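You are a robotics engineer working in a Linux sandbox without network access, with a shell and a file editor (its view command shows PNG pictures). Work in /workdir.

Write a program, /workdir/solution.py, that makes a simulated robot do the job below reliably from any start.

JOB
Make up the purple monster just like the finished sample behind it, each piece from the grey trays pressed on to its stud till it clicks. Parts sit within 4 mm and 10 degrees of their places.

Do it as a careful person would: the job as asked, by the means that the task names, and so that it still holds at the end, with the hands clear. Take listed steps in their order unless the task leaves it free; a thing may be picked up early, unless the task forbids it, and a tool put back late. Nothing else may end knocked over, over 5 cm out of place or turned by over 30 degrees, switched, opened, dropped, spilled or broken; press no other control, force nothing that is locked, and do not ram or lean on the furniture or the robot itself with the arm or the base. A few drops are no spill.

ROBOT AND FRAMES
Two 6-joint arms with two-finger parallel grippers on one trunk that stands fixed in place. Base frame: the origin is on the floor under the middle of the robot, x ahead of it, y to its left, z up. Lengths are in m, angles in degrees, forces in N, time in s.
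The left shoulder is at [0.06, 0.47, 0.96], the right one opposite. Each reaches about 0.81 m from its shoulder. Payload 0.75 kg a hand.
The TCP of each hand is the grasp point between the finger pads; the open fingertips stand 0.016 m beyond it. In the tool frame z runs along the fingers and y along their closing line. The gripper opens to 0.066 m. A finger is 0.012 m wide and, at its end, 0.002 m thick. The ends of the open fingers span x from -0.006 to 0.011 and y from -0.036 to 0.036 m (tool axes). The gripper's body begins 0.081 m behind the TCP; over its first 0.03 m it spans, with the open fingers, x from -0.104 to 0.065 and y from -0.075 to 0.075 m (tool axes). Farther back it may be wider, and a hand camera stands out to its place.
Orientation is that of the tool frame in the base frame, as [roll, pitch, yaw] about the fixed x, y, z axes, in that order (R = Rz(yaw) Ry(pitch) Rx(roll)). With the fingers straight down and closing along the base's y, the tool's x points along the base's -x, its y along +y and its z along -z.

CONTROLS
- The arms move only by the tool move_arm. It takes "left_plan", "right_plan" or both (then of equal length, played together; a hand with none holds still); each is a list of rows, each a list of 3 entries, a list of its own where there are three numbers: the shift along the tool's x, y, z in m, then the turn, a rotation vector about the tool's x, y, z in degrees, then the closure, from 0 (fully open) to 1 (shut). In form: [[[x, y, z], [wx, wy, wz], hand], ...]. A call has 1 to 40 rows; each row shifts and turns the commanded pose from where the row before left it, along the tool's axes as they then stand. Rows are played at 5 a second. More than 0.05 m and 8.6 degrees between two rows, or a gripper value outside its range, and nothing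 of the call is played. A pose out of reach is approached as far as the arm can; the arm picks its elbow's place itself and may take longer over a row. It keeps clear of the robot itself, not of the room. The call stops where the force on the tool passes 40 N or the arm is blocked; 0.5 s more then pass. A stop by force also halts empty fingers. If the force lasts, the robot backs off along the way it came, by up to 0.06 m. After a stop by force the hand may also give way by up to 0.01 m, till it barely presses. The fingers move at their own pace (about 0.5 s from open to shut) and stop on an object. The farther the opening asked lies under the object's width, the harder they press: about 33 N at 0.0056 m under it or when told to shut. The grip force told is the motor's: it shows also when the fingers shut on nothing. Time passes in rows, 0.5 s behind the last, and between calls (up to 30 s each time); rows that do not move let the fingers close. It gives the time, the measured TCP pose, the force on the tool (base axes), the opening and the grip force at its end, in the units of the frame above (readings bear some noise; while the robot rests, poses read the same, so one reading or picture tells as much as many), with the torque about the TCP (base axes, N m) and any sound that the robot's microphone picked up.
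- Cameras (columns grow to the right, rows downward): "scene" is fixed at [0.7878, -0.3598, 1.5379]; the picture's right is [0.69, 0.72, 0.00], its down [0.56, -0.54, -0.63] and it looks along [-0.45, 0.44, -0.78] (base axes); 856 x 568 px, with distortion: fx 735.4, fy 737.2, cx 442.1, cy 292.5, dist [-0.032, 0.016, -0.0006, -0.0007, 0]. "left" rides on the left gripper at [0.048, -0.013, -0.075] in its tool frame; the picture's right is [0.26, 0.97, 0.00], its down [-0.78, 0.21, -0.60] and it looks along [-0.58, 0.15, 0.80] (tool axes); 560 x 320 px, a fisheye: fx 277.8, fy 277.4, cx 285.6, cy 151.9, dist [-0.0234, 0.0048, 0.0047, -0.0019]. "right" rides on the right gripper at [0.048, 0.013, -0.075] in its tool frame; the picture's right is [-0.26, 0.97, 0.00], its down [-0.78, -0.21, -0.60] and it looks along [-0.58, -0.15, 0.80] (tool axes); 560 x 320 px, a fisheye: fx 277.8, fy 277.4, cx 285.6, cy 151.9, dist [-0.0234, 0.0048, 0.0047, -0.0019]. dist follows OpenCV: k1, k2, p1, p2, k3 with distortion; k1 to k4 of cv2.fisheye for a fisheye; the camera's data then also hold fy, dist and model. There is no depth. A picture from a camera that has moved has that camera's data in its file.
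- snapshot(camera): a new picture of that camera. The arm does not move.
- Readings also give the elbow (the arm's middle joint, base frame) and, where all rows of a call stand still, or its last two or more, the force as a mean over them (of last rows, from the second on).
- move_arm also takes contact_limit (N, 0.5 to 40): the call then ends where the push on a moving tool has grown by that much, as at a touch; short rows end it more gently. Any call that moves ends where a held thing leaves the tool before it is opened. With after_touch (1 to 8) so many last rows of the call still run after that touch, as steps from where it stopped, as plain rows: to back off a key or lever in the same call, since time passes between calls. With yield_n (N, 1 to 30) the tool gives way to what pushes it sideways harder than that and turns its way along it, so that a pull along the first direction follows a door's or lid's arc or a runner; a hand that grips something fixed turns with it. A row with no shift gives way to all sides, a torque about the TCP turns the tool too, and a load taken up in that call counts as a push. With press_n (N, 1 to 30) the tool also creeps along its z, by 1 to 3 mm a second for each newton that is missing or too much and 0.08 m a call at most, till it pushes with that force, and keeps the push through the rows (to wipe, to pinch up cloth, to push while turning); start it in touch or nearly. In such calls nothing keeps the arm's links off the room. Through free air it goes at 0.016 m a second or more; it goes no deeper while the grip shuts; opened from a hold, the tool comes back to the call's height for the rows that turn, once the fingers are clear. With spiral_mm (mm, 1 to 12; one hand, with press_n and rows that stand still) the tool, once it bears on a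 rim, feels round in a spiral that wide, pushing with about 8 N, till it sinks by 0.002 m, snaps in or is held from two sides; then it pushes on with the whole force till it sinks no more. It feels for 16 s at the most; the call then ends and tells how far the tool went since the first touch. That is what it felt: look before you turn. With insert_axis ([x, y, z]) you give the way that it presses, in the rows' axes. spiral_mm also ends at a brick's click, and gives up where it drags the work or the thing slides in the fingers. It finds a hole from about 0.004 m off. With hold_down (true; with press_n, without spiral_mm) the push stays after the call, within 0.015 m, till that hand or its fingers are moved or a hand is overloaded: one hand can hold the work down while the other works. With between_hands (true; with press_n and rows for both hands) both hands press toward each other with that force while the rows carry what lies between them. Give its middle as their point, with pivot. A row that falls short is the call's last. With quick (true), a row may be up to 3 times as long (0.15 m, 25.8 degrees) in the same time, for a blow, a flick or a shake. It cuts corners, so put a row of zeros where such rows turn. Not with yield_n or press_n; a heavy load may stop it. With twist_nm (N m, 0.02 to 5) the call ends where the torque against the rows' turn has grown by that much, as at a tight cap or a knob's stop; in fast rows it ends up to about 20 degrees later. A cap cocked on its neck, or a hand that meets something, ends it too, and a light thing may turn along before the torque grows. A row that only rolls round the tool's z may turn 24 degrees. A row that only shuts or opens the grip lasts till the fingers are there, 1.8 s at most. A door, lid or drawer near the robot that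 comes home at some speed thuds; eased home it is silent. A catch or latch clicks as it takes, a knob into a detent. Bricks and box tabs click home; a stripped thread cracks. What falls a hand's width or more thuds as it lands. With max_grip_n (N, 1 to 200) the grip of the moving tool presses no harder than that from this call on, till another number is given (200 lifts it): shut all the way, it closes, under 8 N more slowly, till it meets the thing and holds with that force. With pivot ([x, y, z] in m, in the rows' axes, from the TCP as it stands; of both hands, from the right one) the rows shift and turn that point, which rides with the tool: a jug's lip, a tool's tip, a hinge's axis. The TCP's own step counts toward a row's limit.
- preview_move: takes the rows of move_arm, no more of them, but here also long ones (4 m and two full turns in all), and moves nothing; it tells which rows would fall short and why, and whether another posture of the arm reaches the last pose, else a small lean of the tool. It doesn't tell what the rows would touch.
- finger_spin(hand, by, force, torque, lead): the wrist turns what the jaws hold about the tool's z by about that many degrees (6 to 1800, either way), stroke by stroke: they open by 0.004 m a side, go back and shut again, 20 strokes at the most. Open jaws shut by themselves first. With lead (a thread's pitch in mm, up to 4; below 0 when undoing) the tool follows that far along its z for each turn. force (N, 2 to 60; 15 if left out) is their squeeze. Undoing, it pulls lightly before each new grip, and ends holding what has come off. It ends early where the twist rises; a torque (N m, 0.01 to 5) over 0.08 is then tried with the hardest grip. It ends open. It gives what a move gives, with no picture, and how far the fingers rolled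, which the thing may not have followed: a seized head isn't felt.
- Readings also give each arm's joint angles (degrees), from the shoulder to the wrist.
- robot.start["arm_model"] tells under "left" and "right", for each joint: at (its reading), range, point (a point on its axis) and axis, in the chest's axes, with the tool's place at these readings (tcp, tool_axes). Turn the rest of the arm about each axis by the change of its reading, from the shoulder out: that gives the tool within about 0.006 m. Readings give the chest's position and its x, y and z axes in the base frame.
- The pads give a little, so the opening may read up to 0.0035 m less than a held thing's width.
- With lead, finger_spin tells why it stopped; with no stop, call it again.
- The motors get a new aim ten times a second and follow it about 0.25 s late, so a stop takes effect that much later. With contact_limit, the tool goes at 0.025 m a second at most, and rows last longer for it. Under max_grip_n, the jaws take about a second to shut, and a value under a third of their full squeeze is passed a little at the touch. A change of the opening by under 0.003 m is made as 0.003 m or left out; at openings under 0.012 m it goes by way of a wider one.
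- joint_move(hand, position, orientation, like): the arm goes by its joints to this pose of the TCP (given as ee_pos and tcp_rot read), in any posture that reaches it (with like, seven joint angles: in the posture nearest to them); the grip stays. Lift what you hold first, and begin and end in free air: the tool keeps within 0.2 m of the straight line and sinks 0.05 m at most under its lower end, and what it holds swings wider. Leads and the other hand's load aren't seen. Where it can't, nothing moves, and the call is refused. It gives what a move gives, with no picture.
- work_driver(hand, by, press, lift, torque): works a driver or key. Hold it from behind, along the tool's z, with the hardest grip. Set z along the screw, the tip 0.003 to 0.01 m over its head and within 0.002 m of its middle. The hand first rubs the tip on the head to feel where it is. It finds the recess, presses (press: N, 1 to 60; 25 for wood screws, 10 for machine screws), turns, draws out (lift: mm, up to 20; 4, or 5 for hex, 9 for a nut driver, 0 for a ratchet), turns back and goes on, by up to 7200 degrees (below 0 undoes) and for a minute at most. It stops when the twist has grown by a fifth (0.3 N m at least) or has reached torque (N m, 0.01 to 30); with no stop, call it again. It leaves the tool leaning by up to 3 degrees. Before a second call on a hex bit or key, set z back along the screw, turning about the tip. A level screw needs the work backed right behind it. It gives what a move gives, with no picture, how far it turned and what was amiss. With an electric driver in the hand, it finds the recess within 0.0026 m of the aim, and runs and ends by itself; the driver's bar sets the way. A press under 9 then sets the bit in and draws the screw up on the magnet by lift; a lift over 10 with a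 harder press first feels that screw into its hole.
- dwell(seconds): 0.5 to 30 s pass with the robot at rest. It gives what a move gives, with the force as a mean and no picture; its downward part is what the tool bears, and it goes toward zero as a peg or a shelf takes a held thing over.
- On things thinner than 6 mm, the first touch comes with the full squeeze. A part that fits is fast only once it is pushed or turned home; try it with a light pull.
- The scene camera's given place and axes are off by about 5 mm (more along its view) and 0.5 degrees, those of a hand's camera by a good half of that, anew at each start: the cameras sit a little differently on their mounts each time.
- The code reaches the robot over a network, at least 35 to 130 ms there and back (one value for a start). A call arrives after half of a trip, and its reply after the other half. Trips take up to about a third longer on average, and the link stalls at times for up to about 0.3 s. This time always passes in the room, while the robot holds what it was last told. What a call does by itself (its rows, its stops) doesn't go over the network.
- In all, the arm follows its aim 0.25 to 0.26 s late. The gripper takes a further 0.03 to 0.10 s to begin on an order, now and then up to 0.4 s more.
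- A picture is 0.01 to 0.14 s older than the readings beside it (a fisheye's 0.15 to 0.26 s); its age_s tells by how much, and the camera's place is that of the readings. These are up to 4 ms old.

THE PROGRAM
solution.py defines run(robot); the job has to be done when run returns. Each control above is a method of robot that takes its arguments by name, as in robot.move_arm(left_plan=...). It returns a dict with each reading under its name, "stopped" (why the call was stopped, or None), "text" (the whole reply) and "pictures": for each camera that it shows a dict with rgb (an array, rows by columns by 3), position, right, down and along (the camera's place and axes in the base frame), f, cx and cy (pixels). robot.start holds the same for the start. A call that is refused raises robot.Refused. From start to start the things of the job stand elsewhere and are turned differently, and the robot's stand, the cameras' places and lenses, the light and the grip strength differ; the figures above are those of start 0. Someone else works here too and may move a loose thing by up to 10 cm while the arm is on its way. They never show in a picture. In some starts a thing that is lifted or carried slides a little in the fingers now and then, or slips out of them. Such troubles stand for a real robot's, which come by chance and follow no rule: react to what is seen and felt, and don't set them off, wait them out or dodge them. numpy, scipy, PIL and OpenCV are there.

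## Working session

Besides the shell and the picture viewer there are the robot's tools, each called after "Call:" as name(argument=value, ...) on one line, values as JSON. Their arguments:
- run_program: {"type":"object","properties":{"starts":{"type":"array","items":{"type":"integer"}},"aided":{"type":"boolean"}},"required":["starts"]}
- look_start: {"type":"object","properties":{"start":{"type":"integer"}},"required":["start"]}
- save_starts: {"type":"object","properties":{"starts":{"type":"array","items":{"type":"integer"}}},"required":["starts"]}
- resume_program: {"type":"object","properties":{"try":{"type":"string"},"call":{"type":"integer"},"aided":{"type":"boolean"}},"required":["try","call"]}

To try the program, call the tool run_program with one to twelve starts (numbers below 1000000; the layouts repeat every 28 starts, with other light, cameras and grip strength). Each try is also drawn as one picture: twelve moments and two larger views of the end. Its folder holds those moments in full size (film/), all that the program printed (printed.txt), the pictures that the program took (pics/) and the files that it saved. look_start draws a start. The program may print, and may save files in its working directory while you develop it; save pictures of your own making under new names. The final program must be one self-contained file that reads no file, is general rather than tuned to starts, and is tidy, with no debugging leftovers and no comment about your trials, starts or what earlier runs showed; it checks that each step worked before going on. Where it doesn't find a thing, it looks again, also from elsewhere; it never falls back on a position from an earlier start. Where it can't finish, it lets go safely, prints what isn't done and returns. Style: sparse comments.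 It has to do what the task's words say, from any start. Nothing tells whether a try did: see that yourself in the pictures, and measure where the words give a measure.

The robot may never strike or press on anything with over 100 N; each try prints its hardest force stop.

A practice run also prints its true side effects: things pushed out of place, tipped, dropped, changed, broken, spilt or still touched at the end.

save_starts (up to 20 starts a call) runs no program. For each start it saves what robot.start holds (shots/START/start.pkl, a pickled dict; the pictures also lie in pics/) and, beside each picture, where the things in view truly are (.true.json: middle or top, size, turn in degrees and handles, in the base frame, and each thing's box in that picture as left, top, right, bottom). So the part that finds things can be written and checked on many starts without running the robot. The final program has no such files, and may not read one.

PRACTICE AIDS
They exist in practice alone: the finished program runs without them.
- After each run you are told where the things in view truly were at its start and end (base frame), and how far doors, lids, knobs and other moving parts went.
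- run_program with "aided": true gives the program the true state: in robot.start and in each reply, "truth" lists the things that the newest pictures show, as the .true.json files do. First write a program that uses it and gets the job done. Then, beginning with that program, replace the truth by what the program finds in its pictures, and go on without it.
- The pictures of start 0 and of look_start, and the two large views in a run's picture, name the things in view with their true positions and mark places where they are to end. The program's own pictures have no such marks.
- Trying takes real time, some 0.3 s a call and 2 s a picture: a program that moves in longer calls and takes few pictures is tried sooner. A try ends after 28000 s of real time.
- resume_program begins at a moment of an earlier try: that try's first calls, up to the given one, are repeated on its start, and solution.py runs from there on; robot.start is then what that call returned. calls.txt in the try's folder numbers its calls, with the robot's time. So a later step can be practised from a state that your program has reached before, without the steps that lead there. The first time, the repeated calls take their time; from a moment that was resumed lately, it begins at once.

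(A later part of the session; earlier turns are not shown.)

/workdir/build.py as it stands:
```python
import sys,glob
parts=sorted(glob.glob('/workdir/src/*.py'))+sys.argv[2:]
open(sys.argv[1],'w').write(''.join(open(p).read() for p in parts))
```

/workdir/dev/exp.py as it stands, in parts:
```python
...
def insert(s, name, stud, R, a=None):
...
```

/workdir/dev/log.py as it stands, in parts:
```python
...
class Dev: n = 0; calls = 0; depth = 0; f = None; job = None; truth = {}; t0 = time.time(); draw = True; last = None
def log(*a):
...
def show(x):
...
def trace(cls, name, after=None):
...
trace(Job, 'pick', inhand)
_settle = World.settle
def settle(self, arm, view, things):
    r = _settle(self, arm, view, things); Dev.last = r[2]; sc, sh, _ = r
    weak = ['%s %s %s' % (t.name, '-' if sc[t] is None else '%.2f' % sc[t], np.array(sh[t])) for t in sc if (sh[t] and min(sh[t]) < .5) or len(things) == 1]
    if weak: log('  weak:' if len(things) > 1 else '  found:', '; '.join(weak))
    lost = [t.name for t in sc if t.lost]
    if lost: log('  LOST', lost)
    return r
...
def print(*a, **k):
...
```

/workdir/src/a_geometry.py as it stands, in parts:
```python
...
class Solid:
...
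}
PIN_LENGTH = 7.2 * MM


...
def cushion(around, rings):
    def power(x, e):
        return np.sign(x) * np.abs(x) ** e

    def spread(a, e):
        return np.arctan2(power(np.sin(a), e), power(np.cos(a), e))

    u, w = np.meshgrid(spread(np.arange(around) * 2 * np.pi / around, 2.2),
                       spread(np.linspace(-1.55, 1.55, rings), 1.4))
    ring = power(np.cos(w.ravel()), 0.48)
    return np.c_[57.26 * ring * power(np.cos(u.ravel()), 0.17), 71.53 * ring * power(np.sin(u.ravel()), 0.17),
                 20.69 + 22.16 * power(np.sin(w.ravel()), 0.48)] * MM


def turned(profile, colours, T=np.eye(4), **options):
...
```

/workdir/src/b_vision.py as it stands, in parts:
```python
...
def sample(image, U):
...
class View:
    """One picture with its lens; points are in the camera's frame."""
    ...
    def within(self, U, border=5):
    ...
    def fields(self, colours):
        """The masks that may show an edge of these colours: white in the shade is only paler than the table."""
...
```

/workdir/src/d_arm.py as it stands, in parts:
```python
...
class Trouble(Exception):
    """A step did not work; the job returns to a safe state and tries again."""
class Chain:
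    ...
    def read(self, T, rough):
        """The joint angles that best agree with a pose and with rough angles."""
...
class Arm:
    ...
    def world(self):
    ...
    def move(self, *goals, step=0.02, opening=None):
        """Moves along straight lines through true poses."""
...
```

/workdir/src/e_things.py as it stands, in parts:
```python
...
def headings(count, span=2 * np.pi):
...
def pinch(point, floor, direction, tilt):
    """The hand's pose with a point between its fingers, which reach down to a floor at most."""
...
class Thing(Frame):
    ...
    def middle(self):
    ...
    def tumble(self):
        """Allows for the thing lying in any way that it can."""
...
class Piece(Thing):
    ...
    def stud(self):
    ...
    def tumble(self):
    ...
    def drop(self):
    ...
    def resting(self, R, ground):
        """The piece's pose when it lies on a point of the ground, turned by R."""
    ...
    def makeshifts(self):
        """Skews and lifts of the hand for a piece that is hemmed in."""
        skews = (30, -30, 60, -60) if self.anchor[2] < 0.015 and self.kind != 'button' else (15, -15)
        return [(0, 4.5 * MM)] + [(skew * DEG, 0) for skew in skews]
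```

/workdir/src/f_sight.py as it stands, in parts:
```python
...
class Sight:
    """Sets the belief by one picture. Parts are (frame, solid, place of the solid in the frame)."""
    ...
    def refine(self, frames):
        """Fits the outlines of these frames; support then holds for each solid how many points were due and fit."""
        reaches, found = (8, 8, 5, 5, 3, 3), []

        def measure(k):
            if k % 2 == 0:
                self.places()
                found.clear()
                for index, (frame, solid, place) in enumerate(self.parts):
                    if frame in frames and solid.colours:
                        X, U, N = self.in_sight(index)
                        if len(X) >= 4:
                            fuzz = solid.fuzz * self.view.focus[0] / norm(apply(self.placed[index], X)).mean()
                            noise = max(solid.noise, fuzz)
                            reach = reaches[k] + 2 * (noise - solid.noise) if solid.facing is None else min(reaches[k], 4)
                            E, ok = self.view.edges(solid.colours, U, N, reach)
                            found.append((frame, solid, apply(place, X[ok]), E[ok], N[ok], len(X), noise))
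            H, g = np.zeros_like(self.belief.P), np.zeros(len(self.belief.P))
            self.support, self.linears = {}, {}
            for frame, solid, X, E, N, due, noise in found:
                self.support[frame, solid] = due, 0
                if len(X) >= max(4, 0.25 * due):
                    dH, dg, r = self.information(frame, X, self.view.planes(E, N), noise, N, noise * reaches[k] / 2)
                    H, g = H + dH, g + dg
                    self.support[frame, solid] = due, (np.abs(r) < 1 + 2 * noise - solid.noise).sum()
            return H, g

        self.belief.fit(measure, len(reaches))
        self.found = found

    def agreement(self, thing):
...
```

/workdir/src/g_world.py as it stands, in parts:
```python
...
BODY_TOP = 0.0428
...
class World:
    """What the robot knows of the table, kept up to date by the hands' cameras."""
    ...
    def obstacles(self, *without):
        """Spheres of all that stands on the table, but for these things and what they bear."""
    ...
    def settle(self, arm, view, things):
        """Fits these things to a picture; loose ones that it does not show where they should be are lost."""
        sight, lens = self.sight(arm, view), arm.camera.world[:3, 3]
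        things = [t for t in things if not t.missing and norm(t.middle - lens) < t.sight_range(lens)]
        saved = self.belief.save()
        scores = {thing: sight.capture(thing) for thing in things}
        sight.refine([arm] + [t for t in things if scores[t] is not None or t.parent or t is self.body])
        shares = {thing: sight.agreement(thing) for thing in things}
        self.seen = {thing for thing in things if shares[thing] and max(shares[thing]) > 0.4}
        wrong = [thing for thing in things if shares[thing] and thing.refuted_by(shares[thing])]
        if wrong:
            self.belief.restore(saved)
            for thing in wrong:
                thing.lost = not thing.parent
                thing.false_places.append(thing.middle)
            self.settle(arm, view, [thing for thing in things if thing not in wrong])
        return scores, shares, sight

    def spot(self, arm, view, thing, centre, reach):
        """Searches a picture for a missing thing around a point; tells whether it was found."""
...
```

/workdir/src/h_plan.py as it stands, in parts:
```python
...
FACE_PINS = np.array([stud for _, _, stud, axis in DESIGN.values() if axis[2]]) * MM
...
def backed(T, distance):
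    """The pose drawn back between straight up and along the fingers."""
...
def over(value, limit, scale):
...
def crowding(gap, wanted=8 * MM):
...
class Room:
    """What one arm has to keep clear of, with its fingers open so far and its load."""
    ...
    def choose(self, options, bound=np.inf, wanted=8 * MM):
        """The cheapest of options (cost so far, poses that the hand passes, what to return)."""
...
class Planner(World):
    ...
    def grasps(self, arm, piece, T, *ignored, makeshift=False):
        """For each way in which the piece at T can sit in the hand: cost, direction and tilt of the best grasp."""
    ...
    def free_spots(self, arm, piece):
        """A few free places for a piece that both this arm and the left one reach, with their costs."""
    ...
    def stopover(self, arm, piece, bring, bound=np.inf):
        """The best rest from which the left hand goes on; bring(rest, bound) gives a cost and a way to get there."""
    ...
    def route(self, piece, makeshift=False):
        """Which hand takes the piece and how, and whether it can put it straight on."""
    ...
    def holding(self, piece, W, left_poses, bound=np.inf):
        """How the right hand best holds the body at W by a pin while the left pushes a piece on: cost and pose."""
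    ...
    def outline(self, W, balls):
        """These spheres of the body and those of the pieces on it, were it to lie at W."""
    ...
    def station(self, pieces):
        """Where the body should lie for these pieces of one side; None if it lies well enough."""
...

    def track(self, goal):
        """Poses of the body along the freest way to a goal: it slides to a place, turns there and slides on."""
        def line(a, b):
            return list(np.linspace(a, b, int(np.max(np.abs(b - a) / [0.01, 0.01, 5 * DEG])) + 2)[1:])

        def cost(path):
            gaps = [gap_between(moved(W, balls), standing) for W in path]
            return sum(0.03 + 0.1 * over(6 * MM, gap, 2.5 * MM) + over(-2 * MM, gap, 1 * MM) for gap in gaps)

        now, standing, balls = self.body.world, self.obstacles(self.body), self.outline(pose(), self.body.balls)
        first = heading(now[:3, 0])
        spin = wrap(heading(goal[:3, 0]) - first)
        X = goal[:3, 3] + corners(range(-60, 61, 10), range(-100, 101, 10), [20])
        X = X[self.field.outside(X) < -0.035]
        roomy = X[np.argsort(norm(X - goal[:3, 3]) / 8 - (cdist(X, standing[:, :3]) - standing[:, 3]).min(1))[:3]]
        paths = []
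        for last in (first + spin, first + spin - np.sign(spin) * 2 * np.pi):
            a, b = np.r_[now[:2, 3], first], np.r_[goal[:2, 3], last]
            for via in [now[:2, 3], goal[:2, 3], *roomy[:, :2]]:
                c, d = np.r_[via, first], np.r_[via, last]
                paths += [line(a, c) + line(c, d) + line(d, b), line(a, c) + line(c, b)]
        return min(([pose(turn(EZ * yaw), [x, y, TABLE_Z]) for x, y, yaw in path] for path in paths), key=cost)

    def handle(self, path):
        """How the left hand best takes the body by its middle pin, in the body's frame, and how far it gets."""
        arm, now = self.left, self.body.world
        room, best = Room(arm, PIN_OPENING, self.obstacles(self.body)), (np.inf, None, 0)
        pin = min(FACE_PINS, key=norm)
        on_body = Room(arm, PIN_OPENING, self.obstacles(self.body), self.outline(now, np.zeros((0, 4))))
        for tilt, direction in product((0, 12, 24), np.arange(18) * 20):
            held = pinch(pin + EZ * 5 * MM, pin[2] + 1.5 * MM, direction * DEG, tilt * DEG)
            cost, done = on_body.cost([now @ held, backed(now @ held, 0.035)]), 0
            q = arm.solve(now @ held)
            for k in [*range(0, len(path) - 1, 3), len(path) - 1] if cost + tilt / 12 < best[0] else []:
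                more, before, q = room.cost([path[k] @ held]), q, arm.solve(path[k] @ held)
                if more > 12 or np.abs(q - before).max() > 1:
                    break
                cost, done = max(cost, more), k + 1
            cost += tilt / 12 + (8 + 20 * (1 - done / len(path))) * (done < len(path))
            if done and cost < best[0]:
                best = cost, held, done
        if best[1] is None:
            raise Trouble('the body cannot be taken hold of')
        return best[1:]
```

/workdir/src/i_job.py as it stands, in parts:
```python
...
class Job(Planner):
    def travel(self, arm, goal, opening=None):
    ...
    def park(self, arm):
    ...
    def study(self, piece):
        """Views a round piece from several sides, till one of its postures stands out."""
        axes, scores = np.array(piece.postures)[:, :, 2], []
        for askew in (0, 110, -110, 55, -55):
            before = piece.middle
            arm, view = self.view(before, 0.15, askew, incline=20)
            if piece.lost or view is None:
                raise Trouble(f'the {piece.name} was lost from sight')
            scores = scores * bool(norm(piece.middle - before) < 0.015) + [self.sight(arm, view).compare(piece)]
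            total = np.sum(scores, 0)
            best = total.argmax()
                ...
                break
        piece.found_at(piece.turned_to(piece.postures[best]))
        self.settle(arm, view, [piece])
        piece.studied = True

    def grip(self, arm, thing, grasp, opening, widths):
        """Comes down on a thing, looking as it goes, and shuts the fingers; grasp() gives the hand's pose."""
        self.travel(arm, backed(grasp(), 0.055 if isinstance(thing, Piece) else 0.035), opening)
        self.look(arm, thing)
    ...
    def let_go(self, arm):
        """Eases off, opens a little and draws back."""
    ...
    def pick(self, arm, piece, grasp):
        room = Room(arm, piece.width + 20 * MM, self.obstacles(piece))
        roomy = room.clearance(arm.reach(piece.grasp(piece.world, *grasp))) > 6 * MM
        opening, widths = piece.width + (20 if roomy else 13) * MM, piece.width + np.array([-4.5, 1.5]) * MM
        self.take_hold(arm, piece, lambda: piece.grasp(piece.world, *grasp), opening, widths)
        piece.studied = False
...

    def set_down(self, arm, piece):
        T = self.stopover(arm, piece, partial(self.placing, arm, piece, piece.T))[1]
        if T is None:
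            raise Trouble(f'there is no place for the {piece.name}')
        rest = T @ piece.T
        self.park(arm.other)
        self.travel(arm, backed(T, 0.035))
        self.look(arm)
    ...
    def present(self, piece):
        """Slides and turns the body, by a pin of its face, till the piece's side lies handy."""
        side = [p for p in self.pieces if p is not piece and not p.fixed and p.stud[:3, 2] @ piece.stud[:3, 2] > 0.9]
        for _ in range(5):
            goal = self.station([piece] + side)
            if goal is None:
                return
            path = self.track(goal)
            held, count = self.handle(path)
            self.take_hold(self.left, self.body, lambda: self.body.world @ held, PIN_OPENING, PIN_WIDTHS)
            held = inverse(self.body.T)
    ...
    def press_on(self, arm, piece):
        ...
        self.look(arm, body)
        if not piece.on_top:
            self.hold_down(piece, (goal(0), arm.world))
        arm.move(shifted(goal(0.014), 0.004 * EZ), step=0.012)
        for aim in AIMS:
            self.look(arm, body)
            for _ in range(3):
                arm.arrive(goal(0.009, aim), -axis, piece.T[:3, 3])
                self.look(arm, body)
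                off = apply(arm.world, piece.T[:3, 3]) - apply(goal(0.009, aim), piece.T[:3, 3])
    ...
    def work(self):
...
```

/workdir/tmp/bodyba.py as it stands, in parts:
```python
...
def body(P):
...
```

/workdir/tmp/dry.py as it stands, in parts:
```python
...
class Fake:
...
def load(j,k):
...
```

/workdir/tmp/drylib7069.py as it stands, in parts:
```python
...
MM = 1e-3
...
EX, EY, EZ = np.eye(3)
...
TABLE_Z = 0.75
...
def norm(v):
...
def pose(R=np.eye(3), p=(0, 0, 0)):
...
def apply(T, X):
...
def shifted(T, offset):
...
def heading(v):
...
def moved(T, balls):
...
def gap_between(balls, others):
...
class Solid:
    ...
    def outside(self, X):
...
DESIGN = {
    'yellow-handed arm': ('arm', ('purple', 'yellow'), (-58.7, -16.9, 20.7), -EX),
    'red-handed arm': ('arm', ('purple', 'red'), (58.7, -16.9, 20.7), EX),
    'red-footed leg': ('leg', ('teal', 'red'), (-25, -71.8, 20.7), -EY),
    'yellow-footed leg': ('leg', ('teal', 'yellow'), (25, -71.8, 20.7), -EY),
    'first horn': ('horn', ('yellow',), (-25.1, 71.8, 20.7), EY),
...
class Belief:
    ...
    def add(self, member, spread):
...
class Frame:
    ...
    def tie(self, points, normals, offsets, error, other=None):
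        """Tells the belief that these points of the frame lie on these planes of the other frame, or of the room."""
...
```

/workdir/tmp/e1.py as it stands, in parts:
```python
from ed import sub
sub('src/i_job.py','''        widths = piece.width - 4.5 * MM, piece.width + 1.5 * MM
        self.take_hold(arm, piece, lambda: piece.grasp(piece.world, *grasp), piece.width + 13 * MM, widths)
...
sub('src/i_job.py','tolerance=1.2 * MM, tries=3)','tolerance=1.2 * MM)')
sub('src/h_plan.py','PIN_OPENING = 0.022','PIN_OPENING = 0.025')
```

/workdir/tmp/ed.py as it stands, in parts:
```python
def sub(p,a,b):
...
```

```bash
cd /workdir && cp -r src old/src6 && cd tmp && cat > p40.py <<'EOF'
from ed import sub
sub('src/i_job.py', """        self.settle(arm, view, [piece])
        piece.studied = True
""", """        self.settle(arm, view, [piece])
        lowest, ground = min(piece.skin, key=piece.world[2, :3].dot), self.ground(piece.middle)
        if piece.tumbled and apply(piece.world, lowest)[2] < ground + 4 * MM:
            piece.tie([lowest], [EZ], ground, 0.5 * MM)
        piece.studied = True
""")
sub('src/i_job.py', """        opening, widths = piece.width + (20 if roomy else 13) * MM, piece.width + np.array([-4.5, 1.5]) * MM
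""", """        opening = piece.width + (20 if roomy else 13) * MM
        widths = piece.width + np.array([-4.5, 7 if grasp[2] else 1.5]) * MM
""")
sub('src/i_job.py', """    def set_down(self, arm, piece):
        T = self.stopover(arm, piece, partial(self.placing, arm, piece, piece.T))[1]
        if T is None:
            raise Trouble(f'there is no place for the {piece.name}')
        rest = T @ piece.T
        self.park(arm.other)
""", """    def shed(self, arm, piece):
        \"\"\"Lets go of a piece that sits badly in the hand, with the fingertips just over a free spot.\"\"\"
        poses = [(cost, pinch(X, X[2] + 4 * MM, heading(X - arm.shoulder), 0))
                 for cost, X in self.free_spots(arm, piece)]
        T = Room(arm, piece.width + 10 * MM, self.obstacles()).choose([(cost, [T], T) for cost, T in poses])[1]
        if T is None:
            raise Trouble(f'there is no place for the {piece.name}')
        self.travel(arm, backed(T, 0.035))
        arm.move(T, step=0.01)
        self.let_go(arm)
        piece.drop()

    def set_down(self, arm, piece):
        self.park(arm.other)
        T = self.stopover(arm, piece, partial(self.placing, arm, piece, piece.T))[1]
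        if T is None:
            return self.shed(arm, piece)
        rest = T @ piece.T
""")
sub('src/i_job.py', """till the piece's side lies handy.\"\"\"
        side = [p for p in self.pieces if p is not piece and not p.fixed and p.stud[:3, 2] @ piece.stud[:3, 2] > 0.9]
        for _ in range(5):
            goal = self.station([piece] + side)
            if goal is None:
                return
            path = self.track(goal)
            held, count = self.handle(path)
""", """till it lies well for a piece.\"\"\"
        side = [p for p in self.pieces if p is not piece and not p.fixed and p.stud[:3, 2] @ piece.stud[:3, 2] > 0.9]
        for _ in range(5):
            goal = self.berth(piece) if piece.on_top else self.station([piece] + side)
            if goal is None:
                return
            path = self.track(goal)
            held, count = self.handle(path, piece.stud[:3, 3] if piece.on_top else min(FACE_PINS, key=norm))
""")
sub('src/i_job.py', """        if not piece.on_top:
            self.present(piece)
        if piece.ambiguous:
            self.study(piece)
        arm, grasp, direct = self.route(piece)
        self.pick(arm, piece, grasp)
        if direct:
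""", """        on_body = piece.middle[2] > TABLE_Z + BODY_TOP
        if not on_body:
            self.present(piece)
        if piece.ambiguous:
            self.study(piece)
        arm, grasp, direct = self.route(piece)
        self.pick(arm, piece, grasp)
        if direct and (piece.on_top or not on_body):
""")
sub('src/h_plan.py', """    def handle(self, path):
        \"\"\"How the left hand best takes the body by its middle pin, in the body's frame, and how far it gets.\"\"\"
""", """    def handle(self, path, pin):
        \"\"\"How the left hand best takes the body by a pin, in the body's frame, and how far it gets along a path.\"\"\"
""")
sub('src/h_plan.py', """        pin = min(FACE_PINS, key=norm)
""", "")
sub('src/h_plan.py', """    def track(self, goal):
""", """    def berth(self, piece):
        \"\"\"Where the body should lie to free a piece that it hems in; None if it lies well enough.\"\"\"
        def cost(W):
            return (hindrance(W) + min(crowding(gap_between(moved(W, balls), standing)), 20)
                    + over(self.field.outside(W[:3, 3]), -0.055, 0.015) + 40 * norm(W[:3, 3] - now[:3, 3]))

        now, hindrance = self.body.world, self.hindrance(piece)
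        if hindrance(now) < 15:
            return None
        balls, standing = self.outline(pose(), self.body.balls), self.obstacles(self.body)
        best = min((shifted(now, far * R[:, 0]) for far in (0.02, 0.035, 0.05) for R in headings(16)), key=cost)
        return best if cost(best) + 8 < cost(now) else None

    def track(self, goal):
""")
EOF
python p40.py; cd ..; cat tmp/dry2.py; cat tmp/ed.py; cat tmp/dry.py
```

```text
from dry import *
import io,contextlib,collections
def mover(j,rng,times):
    _adv=Job.advance; n=[0]
    def adv(s,p,again):
        n[0]+=1
        if n[0] in times:
            t=s.body if rng.random()<.5 else p
            for _ in range(200):
                a=rng.random()*6.3; d=level(a)*rng.uniform(.04,.1); W=t.world; c=t.middle
                T=pose(p=c+d)@pose(turn(EZ*rng.normal()*20*DEG))@pose(p=-c)@W
                balls=s.outline(T,t.balls) if t is s.body else moved(T,t.balls)
                if gap_between(balls,s.obstacles(t))>2*MM and (t is not s.body or all(tr.beyond(T[:3,3])>.06 for tr in s.trays)) and s.field.outside(c+d)<.03:
                    if t is not s.body: T=t.resting(T[:3,:3],np.r_[(c+d)[:2],s.ground(c+d)])
                    t.T=T; log('MOVED',t.name,show(T)); break
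        return _adv(s,p,again)
    j.advance=lambda p,a:adv(j,p,a)
for seed in map(int,sys.argv[1:]):
    k=seed%28; rng=np.random.default_rng(seed)
    Dev.f=open(f'/workdir/tmp/dry{seed}.txt','w'); Dev.calls=0; t0=time.time(); j=Job(Fake(k)); load(j,k); j.survey=lambda:None; j.inspect=lambda:[]
    if seed>=28: mover(j,rng,set(rng.integers(1,18,3)))
    with contextlib.redirect_stdout(io.StringIO()): j.work()
    Dev.f.flush(); L=open(f'/workdir/tmp/dry{seed}.txt').read()
    print(seed,[p.name for p in j.pieces if not p.fixed] or '','d%d r%d %.0fs'%(L.count('handle'),L.count('set_down'),time.time()-t0),dict(collections.Counter(l.split(None,1)[1].strip()[8:60] for l in L.splitlines() if 'TROUBLE' in l or 'Traceback' in l)) or '',flush=True)
def sub(p,a,b):
    p='/workdir/'+p; s=open(p).read(); assert s.count(a)==1,(p,a,s.count(a)); open(p,'w').write(s.replace(a,b))
import sys,os,pickle
os.environ['OMP_NUM_THREADS']=os.environ['OPENBLAS_NUM_THREADS']='1'
src=''.join(open(p).read() for p in sorted(__import__('glob').glob('/workdir/src/*.py'))+['/workdir/dev/dbg.py','/workdir/dev/log.py'])
open('/workdir/tmp/drylib%d.py'%os.getpid(),'w').write(src); exec(compile(src,'/workdir/tmp/drylib%d.py'%os.getpid(),'exec'))
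class Fake:
    def __init__(s,k): s.start=pickle.load(open(f'/workdir/shots/{k}/start.pkl','rb'))
def follow(s,path,opening=None):
    s.q=s.aim=path[-1]; s.parked=False; Dev.calls+=1
    if opening is not None: s.width=opening
def play(s,aims,opening=None,still=0):
    Dev.calls+=1
    if opening==0:
        p=min([p for p in Dev.job.pieces if not p.fixed],key=lambda p:norm(p.middle-s.world[:3,3])); s.width=p.width-.0013 if norm(p.middle-s.world[:3,3])<.03 else .005
    elif opening is not None: s.width=opening
def arrive(s,T,*a,**k): s.q=s.aim=s.reach(T); Dev.calls+=2; return 0
Arm.follow=follow; Arm.play=play; Arm.arrive=arrive; Arm.creep=lambda s,a:None; Arm.jump=lambda s,q:setattr(s,'in_step',True); World.look=lambda s,arm,*n:None; Job.study=lambda s,p:None
def push(s,arm,piece): log('push at',show(arm.world),np.degrees(arm.q).round()); arm.clicked=True; return True
Job.push=push
_lg=Job.let_go; rng=np.random.default_rng(0)
def let_go(s,arm):
    t=arm.load; _lg(s,arm)
    if t is s.body: t.T=t.T@pose(turn(EZ*rng.normal()*2.5*DEG),np.r_[rng.normal(size=2)*.002,0])
Job.let_go=let_go
def load(j,k):
    T=pickle.load(open(f'/workdir/tmp/lay{k}.pkl','rb')); get=lambda n:[t for t in T if n in t['name'] and t['centre'][2]<.79]
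    def flat(t,c,yaw): t.found_at(pose(turn(EZ*yaw*DEG),[c[0],c[1],TABLE_Z]))
    b=get('monster body')[0]; flat(j.body,b['centre'],b['yaw']); s=[t for t in T if 'finished' in t['name']]
    flat(j.sample,*((s[0]['centre'],s[0]['yaw']+90) if s else (np.array(b['centre'])+[.15,0,0],0)))
    used=set()
    for p in j.pieces:
        c=[t for t in get(p.name if p.kind in CUFFS else 'monster belly button' if p.kind=='button' else 'monster '+p.kind) if tuple(np.round(t['centre'],2)) not in used][0]; used.add(tuple(np.round(c['centre'],2)))
        R=turn(EZ*c['yaw']*DEG)@turn(-EX*c['tilt']*DEG); 
        if p.kind=='horn' and R[1,2]>-.5: R=turn(EZ*(c['yaw']+180)*DEG)@turn(EY*90*DEG)
        p.found_at(p.resting(R,np.r_[c['centre'][:2],TRAY_Z]))
    leg=get('leg')[0]; yaw=leg['yaw']; c=np.mean([t['centre'] for t in get('-footed')+get('-handed')],0)+level((yaw+90)*DEG)*.03; flat(j.trays[0],c,yaw)
    ft=get('face tray'); flat(j.trays[1],*((ft[0]['centre'],ft[0]['yaw']) if ft else (np.mean([p.middle for p in j.pieces if p.on_top or p.kind=='ear'],0),get('monster nose')[0]['yaw'])))
    j.fence()
if __name__=='__main__':
  for k in map(int,sys.argv[1:]):
    Dev.f=open(f'/workdir/tmp/dry{k}.txt','w'); Dev.calls=0; t0=time.time(); j=Job(Fake(k)); load(j,k); j.survey=lambda:None; j.inspect=lambda:[]
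    import io,contextlib,collections; out=io.StringIO()
    try:
        with contextlib.redirect_stdout(out): j.work()
    except Exception: traceback.print_exc()
    Dev.f.flush(); L=open(f'/workdir/tmp/dry{k}.txt').read()
    print(k,'left over',[p.name for p in j.pieces if not p.fixed],'drags',L.count('handle'),'relays',L.count('set_down'),'right',L.count('press_on right'),'%.0fs'%(time.time()-t0),dict(collections.Counter(l.split(None,1)[1].strip()[:60] for l in L.splitlines() if 'TROUBLE' in l or 'Traceback' in l)),flush=True)
import atexit; atexit.register(os.remove,"/workdir/tmp/drylib%d.py"%os.getpid())
```

```bash
cd /workdir/tmp && cat > dry3.py <<'EOF'
from dry import *
import io,contextlib,collections
trace(Job,'berth'); trace(Job,'shed')
def dropper(j,rng,names):
    _adv=Job.advance
    def adv(s,p,again):
        if p.name in names:
            names.remove(p.name); p.tumble()
            for _ in range(2000):
                X=apply(s.body.world,np.r_[rng.uniform(-.14,.14,2),0]); X[2]=s.ground(X)
                R=p.postures[rng.integers(len(p.postures))] if rng.random()<.8 or not p.on_top else np.eye(3)
                T=p.resting(R,X); g=gap_between(moved(T,p.balls),s.obstacles(p)); gb=gap_between(moved(T,p.balls),s.outline(s.body.world,s.body.balls))
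                if g>-1*MM and gb<.02 and s.field.outside(X)<0:
                    p.T=T; log('MOVED',p.name,show(T),'%.0f'%(gb/MM)); break
        return _adv(s,p,again)
    j.advance=lambda p,a:adv(j,p,a)
for seed in map(int,sys.argv[1:]):
    k=seed%28; rng=np.random.default_rng(seed)
    Dev.f=open(f'/workdir/tmp/dry{seed}.txt','w'); Dev.calls=0; t0=time.time(); j=Job(Fake(k)); load(j,k); j.survey=lambda:None; j.inspect=lambda:[]
    names=list(DESIGN); dropper(j,rng,set(rng.choice(names[:8],2,replace=False))|set(rng.choice(names[8:],2,replace=False)))
    with contextlib.redirect_stdout(io.StringIO()): j.work()
    Dev.f.flush(); L=open(f'/workdir/tmp/dry{seed}.txt').read(); Ls=L.splitlines()
    print(seed,[p.name for p in j.pieces if not p.fixed] or '','d%d r%d b%d sh%d %.0fs'%(L.count('handle'),L.count('set_down'),sum('berth' in a and '->' in b for a,b in zip(Ls,Ls[1:])),L.count('shed'),time.time()-t0),dict(collections.Counter(l.split(None,1)[1].strip()[8:60] for l in Ls if 'TROUBLE' in l or 'Traceback' in l)) or '',flush=True)
EOF
(timeout 560 python dry3.py $(seq 200 207) > d3a.txt 2>&1 &) ; timeout 560 python dry3.py $(seq 210 217) > d3b.txt 2>&1; sleep 5; cat d3a.txt d3b.txt
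```

```text
200  d6 r6 b2 sh0 55s {'the big eye sits badly in the hand': 1}
201  d8 r2 b2 sh0 39s 
202  d7 r4 b2 sh0 50s 
203  d6 r4 b1 sh0 35s 
204  d5 r6 b0 sh0 65s 
205  d6 r3 b1 sh0 38s 
206  d9 r8 b1 sh0 90s {'the second small eye sits badly in the hand': 1}
210  d5 r3 b1 sh0 38s 
211 ['first small eye'] d5 r4 b0 sh0 39s {'no hand can take the first small eye': 12}
212 ['yellow-handed arm', 'orange button', 'second small eye'] d5 r0 b0 sh0 57s {'no hand can take the yellow-handed arm': 12, 'no hand can take the orange button': 12, 'no hand can take the second small eye': 12}
213 ['red-handed arm'] d6 r6 b0 sh0 60s {'no hand can take the red-handed arm': 12}
214 ['yellow-handed arm'] d7 r4 b0 sh0 57s {'no hand can take the yellow-handed arm': 12, 'the blue button sits badly in the hand': 1}
215  d7 r2 b1 sh0 45s 
216  d7 r1 b0 sh0 31s 
217 ['big eye'] d6 r5 b0 sh0 69s {'no hand can take the second horn': 4, 'no hand can take the big eye': 12, 'the second small eye sits badly in the hand': 1}
```

```bash
cd /workdir/tmp && for s in 211 212 213 214 217; do echo == $s; grep -m1 -n "station\|advance" dry$s.txt | cut -c1-100; grep -B6 -m1 "TROUBLE no hand" dry$s.txt | cut -c1-140; grep MOVED dry$s.txt; done
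```

```text
== 211
2:   0 advance red-handed arm False
 358 MOVED first small eye <457 222 766 h30 t55> 17
 358 advance first small eye False
 358  present first small eye
 358   berth first small eye
 358  route first small eye
 358   route first small eye True
 358    TROUBLE no hand can take the first small eye
   0 MOVED red-handed arm <452 316 761 h-30 t90> 13
 251 MOVED yellow-footed leg <495 172 763 h180 t90> -1
 300 MOVED orange button <407 117 750 h0 t0> 2
 358 MOVED first small eye <457 222 766 h30 t55> 17
== 212
1:   0 advance red-handed arm False
 116   handle [<305 230 750 h1 t0> <300 240 750 h1 t0> <300 239 750 h-3 t0> <299 237 750 h-8 t0>] [0.    0.006 0.045]
 116    -> [<3 3 63 h-40 t0> 24] 0.3s
 116   take_hold left body  0.025 [0.003 0.008]
 127   station [yellow-handed arm first ear]
 127  route yellow-handed arm
 127   route yellow-handed arm True
 127    TROUBLE no hand can take the yellow-handed arm
  58 MOVED first horn <317 326 760 h120 t90> 4
 116 MOVED yellow-handed arm <405 303 761 h-90 t90> 0
 266 MOVED orange button <422 229 750 h0 t0> 2
 319 MOVED second small eye <430 169 766 h150 t55> -0
== 213
1:   0 advance yellow-handed arm False
 155   handle [<440 101 750 h-18 t0> <439 103 750 h-13 t0> <437 104 750 h-8 t0> <436 106 750 h-3 t0>] [0.    0.006 0.045]
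 155    -> [<-1 2 63 h-100 t0> 20] 0.2s
 155   take_hold left body  0.025 [0.003 0.008]
 166   station [red-handed arm second ear]
 166  route red-handed arm
 166   route red-handed arm True
 166    TROUBLE no hand can take the red-handed arm
 121 MOVED second horn <372 212 760 h45 t90> 16
 155 MOVED red-handed arm <560 121 761 h135 t90> 6
 336 MOVED orange button <486 23 760 h-90 t90> 1
 364 MOVED big eye <421 226 763 h15 t90> 8
== 214
1:   0 advance red-handed arm False
 150   handle [<300 160 750 h3 t0> <300 160 750 h-2 t0> <300 160 750 h-7 t0> <300 160 750 h-12 t0>] [0.    0.006 0.045]
 150    -> [<2 3 63 h-60 t0> 22] 0.2s
 150   take_hold left body  0.025 [0.003 0.008]
 161   station [yellow-handed arm first ear]
 161  route yellow-handed arm
 161   route yellow-handed arm True
 161    TROUBLE no hand can take the yellow-handed arm
  34 MOVED second ear <379 216 763 h15 t90> 17
 150 MOVED yellow-handed arm <427 240 761 h-165 t90> 10
 286 MOVED blue button <414 105 760 h60 t90> 6
 347 MOVED nose <442 112 750 h0 t0> 17
== 217
1:   0 advance yellow-handed arm False
  92   handle [<348 91 750 h-3 t0> <349 84 750 h-2 t0> <349 77 750 h-1 t0> <350 70 750 h0 t0>] [0.    0.006 0.045]
  92    -> [<2 3 63 h-60 t0> 4] 0.2s
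  92   take_hold left body  0.025 [0.003 0.008]
 103   station [second horn]
 103  route second horn
 103   route second horn True
 103    TROUBLE no hand can take the second horn
  34 MOVED first ear <366 -10 763 h75 t90> 7
  92 MOVED second horn <339 216 750 h0 t0> 6
 349 MOVED big eye <197 12 754 h75 t45> 16
 376 MOVED second small eye <367 -52 766 h150 t55> 14
```

```bash
cd /workdir/tmp && cat > p41.py <<'EOF'
from ed import sub
sub('src/e_things.py', "skews = (30, -30, 60, -60) if", "skews = (30, -30, 60, -60, 90) if")
sub('src/f_sight.py', "        self.found = found\n", "")
sub('src/g_world.py', "        return scores, shares, sight\n", "")
sub('dev/log.py', """    r = _settle(self, arm, view, things); Dev.last = r[2]; sc, sh, _ = r
""", """    outer = Dev.sc, Dev.sh; sc, sh = Dev.sc, Dev.sh = {}, {}; r = _settle(self, arm, view, things); Dev.sc, Dev.sh = outer
""")
sub('dev/log.py', """_settle = World.settle
""", """Dev.sc = Dev.sh = None
_capture, _agreement, _edges = Sight.capture, Sight.agreement, View.edges
def capture(self, thing): r = Dev.sc[thing] = _capture(self, thing); Dev.last = self; return r
def agreement(self, thing): r = Dev.sh[thing] = _agreement(self, thing); return r
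Sight.capture, Sight.agreement = capture, agreement
_settle = World.settle
""")
EOF
python p41.py; cd ..; cat src/b_vision.py; python build.py tmp/final.py; awk 'length>120 {print FILENAME": "FNR": "$0}' src/*.py; python - <<'EOF'
import ast,collections,re
s=open('/workdir/tmp/final.py').read(); t=ast.parse(s)
words=collections.Counter(re.findall(r'[A-Za-z_]\w*',s))
defs=set()
for n in ast.walk(t):
    if isinstance(n,(ast.FunctionDef,ast.ClassDef)): defs.add(n.name)
    elif isinstance(n,ast.Name) and isinstance(n.ctx,ast.Store): defs.add(n.id)
    elif isinstance(n,ast.Attribute) and isinstance(n.ctx,ast.Store): defs.add(n.attr)
    elif isinstance(n,ast.alias): defs.add(n.asname or n.name)
loads={n.id for n in ast.walk(t) if isinstance(n,ast.Name) and isinstance(n.ctx,ast.Load)}|{n.attr for n in ast.walk(t) if isinstance(n,ast.Attribute) and isinstance(n.ctx,ast.Load)}
print('never loaded',sorted(defs-loads))
for f in ast.walk(t):
    if isinstance(f,ast.FunctionDef):
        st={n.id for n in ast.walk(f) if isinstance(n,ast.Name) and isinstance(n.ctx,ast.Store)}|{a.arg for a in f.args.args}
        ld={n.id for n in ast.walk(f) if isinstance(n,ast.Name) and isinstance(n.ctx,ast.Load)}
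        u=st-ld-{'_','self'}
        if u: print(f.name,u)
print(len(s.splitlines()))
EOF
```

```text
# ---------------------------------------------------------------- pictures

# hue, hue tolerance, least saturation
HUES = {'purple': (269, 24, .36), 'teal': (177, 18, .45), 'yellow': (45, 11, .52), 'red': (1, 12, .48),
        'green': (83, 20, .45), 'pink': (335, 14, .40), 'blue': (221, 12, .48), 'orange': (20, 10, .55)}
SEEN = 0.42
NEARBY = np.mgrid[-2:3, -2:3].T
CHROMA = np.array([[1, -1, 0], [.577, .577, -1.155], [.2, .2, .2]], np.float32)


def sample(image, U):
    U = U.astype(np.float32)
    return cv2.remap(image, U[..., 0], U[..., 1], cv2.INTER_LINEAR, borderMode=cv2.BORDER_REPLICATE)


def told_pose(picture):
    axes = np.c_[picture['right'], picture['down'], picture['along']]
    return pose(Rotation.from_matrix(axes).as_matrix(), picture['position'])


class View:
    """One picture with its lens; points are in the camera's frame."""

    def __init__(self, picture):
        self.fisheye = picture.get('model') == 'fisheye'
        self.focus = np.array([picture['f'], picture.get('fy', picture['f'])])
        self.middle = np.array([picture['cx'], picture['cy']])
        self.dist = np.array(picture.get('dist', np.zeros(5)), float)
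        self.rgb = cv2.GaussianBlur(picture['rgb'].astype(np.float32) / 255, (0, 0), 0.6)
        self.hsv = cv2.split(cv2.cvtColor(self.rgb, cv2.COLOR_RGB2HSV))
        self.size = np.array(self.rgb.shape[1::-1])
        self.masks = {}

    def swell(self, angle):
        return 1 + sum(k * angle ** (2 * i + 2) for i, k in enumerate(self.dist[:4]))

    def project(self, Y):
        if self.fisheye:
            r = norm(Y[..., :2]) + 1e-12
            angle = np.minimum(np.arctan2(r, Y[..., 2]), 1.35)
            return self.middle + self.focus * Y[..., :2] * (angle * self.swell(angle) / r)[..., None]
        x = Y[..., :2] / np.maximum(Y[..., 2:], 1e-3)
        r2 = np.minimum((x * x).sum(-1), 1)[..., None]
        skew = self.dist[[3, 2]]
        x = x * (1 + self.dist[0] * r2 + self.dist[1] * r2 ** 2 + 2 * (x @ skew)[..., None]) + r2 * skew
        return self.middle + self.focus * x

    def rays(self, U):
        x = (np.atleast_2d(U) - self.middle) / self.focus
        if self.fisheye:
            angle = r = norm(x) + 1e-12
            for _ in range(5):
                angle = r / self.swell(angle)
            return np.c_[x * (np.sin(angle) / r)[:, None], np.cos(angle)]
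        return unit(np.c_[cv2.undistortPoints(x[:, None], np.eye(3), self.dist)[:, 0], np.ones(len(x))])

    def within(self, U, border=5):
        return ((U > border) & (U < self.size - 1 - border)).all(-1)

    def mask(self, *colours):
        """Where the colours are; for white, pale and black a measure in which a step of 1 is a clear edge."""
        if colours not in self.masks:
            hue, saturation, value = self.hsv
            if len(colours) > 1:
                m = np.max([self.mask(c) for c in colours], 0)
            elif colours[0] == 'not purple':
                m = 1 - self.mask('purple')
            elif colours[0] == 'dark':
                m = (value < 0.5) & (saturation < 0.35)
            elif colours[0] == 'white':
                m = np.log(np.maximum(value * (1 - 1.7 * saturation), 0) + 0.12) / 0.45
            elif colours[0] == 'pale':
                red, _, blue = cv2.split(self.rgb + 0.03)
                m = np.where((saturation < 0.3) & (value > 0.2), np.clip(np.log(blue / red), -0.5, 0.1), -0.5) / 0.2
            elif colours[0] == 'black':
                m = -np.log(value + 0.05) / 0.6
            elif colours[0] == 'grey':
                red, _, blue = cv2.split(self.rgb)
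                m = (red < 0.7 * np.percentile(red, 88)) & (red < 1.12 * blue) & (saturation < 0.5)
            else:
                middle, tolerance, least = HUES[colours[0]]
                m = (np.abs((hue - middle + 180) % 360 - 180) < tolerance) & (saturation > least) & (value > 0.14)
            self.masks[colours] = m.astype(np.float32)
        return self.masks[colours]

    def fields(self, colours):
        """The masks that may show an edge of these colours: white in the shade is only paler than the table."""
        return [self.mask(*colours)] + ([self.mask('pale')] if colours == ('white',) else [])

    def outline(self, solid, T):
        """Points of the solid on its outline, their pixels and the outward normals there."""
        Y = apply(T, solid.points)
        flat = Y @ axes_along(unit(apply(T, solid.centre)))
        if flat[:, 2].min() < 0.005:
            return np.zeros((0, 3)), np.zeros((0, 2)), np.zeros((0, 2))
        ring = cv2.convexHull((1000 * flat[:, :2] / flat[:, 2:]).astype(np.float32), returnPoints=False)[:, 0]
        ring = np.r_[ring, ring[0]]
        run = np.r_[0, np.cumsum(norm(np.diff(unit(Y[ring]), axis=0)))]
        count = int(np.clip(run[-1] * self.focus[0] / 2, 12, 240))
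        at = np.arange(count) * run[-1] / count
        X = np.stack([np.interp(at, run, solid.points[ring, k]) for k in range(3)], 1)
        U = self.project(apply(T, X))
        N = unit(np.roll(U, -1, 0) - np.roll(U, 1, 0))[:, ::-1] * [1, -1]
        return X, U, N * np.sign(((U - U.mean(0)) * N).sum())

    def strips(self, image, U, N, steps):
        P = U[:, None] + N[:, None] * steps[:, None]
        along = (N[:, ::-1] * [-1, 1])[:, None]
        return (sample(image, P - along) + sample(image, P) + sample(image, P + along)) / 3

    def edges(self, colours, U, N, reach):
        """Where the colours end along each normal, to a fraction of a pixel, and which of these are clear."""
        steps = np.arange(-reach - 4, reach + 4.1, 0.5)
        total = np.cumsum([self.strips(field, U, N, steps) for field in self.fields(colours)], -1)
        total, j = np.pad(total, ((0, 0), (0, 0), (1, 0))), np.arange(8, len(steps) - 8)
        score = (2 * total[..., j] - total[..., j - 8] - total[..., j + 8]).max(0) / 8
        best = np.argmax(score / np.maximum(score.max(1), 1)[:, None] - 0.15 * (steps[j] / reach) ** 2, 1)
        E = U + N * (steps[j][best] - 0.25)[:, None]
        for _ in range(2):
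            c = self.strips(self.rgb, E, N, np.arange(-4, 4.1, 0.5))
            if colours[0] not in ('white', 'black', 'grey', 'dark'):
                c = c @ CHROMA.T
            outer = c[:, -4:].mean(1)
            step = c[:, :4].mean(1) - outer
            share = np.einsum('ijk,ik->ij', c[:, 4:-4] - outer[:, None], step) / (norm(step)[:, None] ** 2 + 1e-9)
            E = E + N * (np.clip(share, -0.1, 1.1).sum(1) / 2 - 2.25)[:, None]
        return E, (score[np.arange(len(U)), best] > 0.55) & (norm(step) > 0.06) & self.within(E)

    def planes(self, E, N):
        """Normals of the planes through the lens that touch the outline at E."""
        M = unit(np.cross(self.rays(E), self.rays(E + N[:, ::-1] * [-1, 1])))
        return M * np.sign((M * self.rays(E + N)).sum(1))[:, None]

    def match(self, colours, U, N, shifts, depth):
        """How well an outline parts its colours from the rest, at each shift."""
        P = U[None] + shifts[:, None]
        step = np.max([sample(field, P - N * depth) - sample(field, P + N * depth) for field in self.fields(colours)], 0)
        return (np.clip(step, -1, 1) * self.within(P, 0)).mean(1)
src/a_geometry.py: 260:         marks.append(turned([(z + r * np.sin(a), r * np.cos(a)) for a in np.linspace(-0.6, 1.5, 7)], ['black'], facing=EZ))
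src/b_vision.py: 139:         step = np.max([sample(field, P - N * depth) - sample(field, P + N * depth) for field in self.fields(colours)], 0)
src/f_sight.py: 130:                             reach = reaches[k] + 2 * (noise - solid.noise) if solid.facing is None else min(reaches[k], 4)
src/h_plan.py: 214:                 fetch = grasps[0][0] if grasps else 40 + min(self.grasps(self.left, piece, rest, self.body) + [(40,)])[0]
src/h_plan.py: 281:             worst = max(worst, cost + (self.holding(piece, W, poses, bound - cost)[0] if max(cost, worst) < bound else 0))
never loaded ['PIN_LENGTH', '_']
sight_range {'lens'}
height {'R'}
sight_range {'lens'}
2147
```

```bash
cd /workdir/tmp && cat > p42.py <<'EOF'
from ed import sub
sub('src/a_geometry.py', "PIN_LENGTH = 7.2 * MM\n", "")
sub('src/a_geometry.py', """        marks.append(turned([(z + r * np.sin(a), r * np.cos(a)) for a in np.linspace(-0.6, 1.5, 7)], ['black'], facing=EZ))
""", """        dome = [(z + r * np.sin(a), r * np.cos(a)) for a in np.linspace(-0.6, 1.5, 7)]
        marks.append(turned(dome, ['black'], facing=EZ))
""")
sub('src/a_geometry.py', """    def spread(a, e):
""", """    def warp(a, e):
""")
sub('src/a_geometry.py', """    u, w = np.meshgrid(spread(np.arange(around) * 2 * np.pi / around, 2.2),
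                       spread(np.linspace(-1.55, 1.55, rings), 1.4))
""", """    u, w = np.meshgrid(warp(np.arange(around) * 2 * np.pi / around, 2.2), warp(np.linspace(-1.55, 1.55, rings), 1.4))
""")
sub('src/b_vision.py', """        step = np.max([sample(field, P - N * depth) - sample(field, P + N * depth) for field in self.fields(colours)], 0)
        return (np.clip(step, -1, 1) * self.within(P, 0)).mean(1)
""", """        steps = [sample(field, P - N * depth) - sample(field, P + N * depth) for field in self.fields(colours)]
        return (np.clip(np.max(steps, 0), -1, 1) * self.within(P, 0)).mean(1)
""")
sub('src/f_sight.py', """                            reach = reaches[k] + 2 * (noise - solid.noise) if solid.facing is None else min(reaches[k], 4)
""", """                            mark = solid.facing is not None
                            reach = min(reaches[k], 4) if mark else reaches[k] + 2 * (noise - solid.noise)
""")
sub('src/h_plan.py', """                fetch = grasps[0][0] if grasps else 40 + min(self.grasps(self.left, piece, rest, self.body) + [(40,)])[0]
""", """                later = grasps or self.grasps(self.left, piece, rest, self.body)
                fetch = 40 * (not grasps) + min([grasp[0] for grasp in later] + [np.inf if grasps else 40])
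""")
sub('src/h_plan.py', """            worst = max(worst, cost + (self.holding(piece, W, poses, bound - cost)[0] if max(cost, worst) < bound else 0))
""", """            if max(cost, worst) < bound:
                cost += self.holding(piece, W, poses, bound - cost)[0]
            worst = max(worst, cost)
""")
EOF
python p42.py; cd ..; python - <<'EOF'
import sys; sys.path.insert(0,'tmp')
from ed import sub
sub('src/h_plan.py', """                later = grasps or self.grasps(self.left, piece, rest, self.body)
                fetch = 40 * (not grasps) + min([grasp[0] for grasp in later] + [np.inf if grasps else 40])
""", """                if grasps:
                    fetch = grasps[0][0]
                else:
                    fetch = 40 + min([40] + [grasp[0] for grasp in self.grasps(self.left, piece, rest, self.body)])
""")
EOF
awk 'length>120 {print FILENAME": "FNR": "$0}' src/*.py; cd tmp; (timeout 560 python dry2.py $(seq 300 311) > d3a.txt 2>&1 &) ; timeout 560 python dry2.py $(seq 312 323) > d3b.txt 2>&1; sleep 20; cat d3a.txt d3b.txt; grep -c "handle.*" dry30?.txt | head -0; for s in $(seq 300 323); do awk '/advance/{n=$3" "$4} /handle/{print n}' dry$s.txt | grep -c "eye\|nose\|button"; done | tr '\n' ' '
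```

```text
300  d4 r5 41s 
301  d5 r4 42s 
302  d4 r5 34s 
303  d4 r1 25s 
304  d4 r1 24s 
305  d5 r8 38s 
306  d5 r5 27s 
307  d4 r3 25s 
308  d4 r4 30s 
309  d8 r4 34s {'no hand can take the red-handed arm': 3}
310  d4 r4 33s 
311  d4 r1 28s 
312  d4 r5 37s 
313  d6 r4 37s 
314  d4 r4 39s 
315  d5 r5 29s 
316  d5 r4 42s 
317  d4 r5 27s 
318  d4 r3 26s 
319  d5 r7 28s 
320  d9 r4 27s 
321  d5 r2 23s 
322  d6 r4 39s 
323  d4 r3 22s 
0 0 0 0 0 0 0 0 0 0 0 0 0 0 0 0 0 0 0 0 0 0 0 0 
```

```bash
cd /workdir && python build.py solution.py dev/dbg.py dev/log.py dev/drop.py
```

```text
(no output)
```

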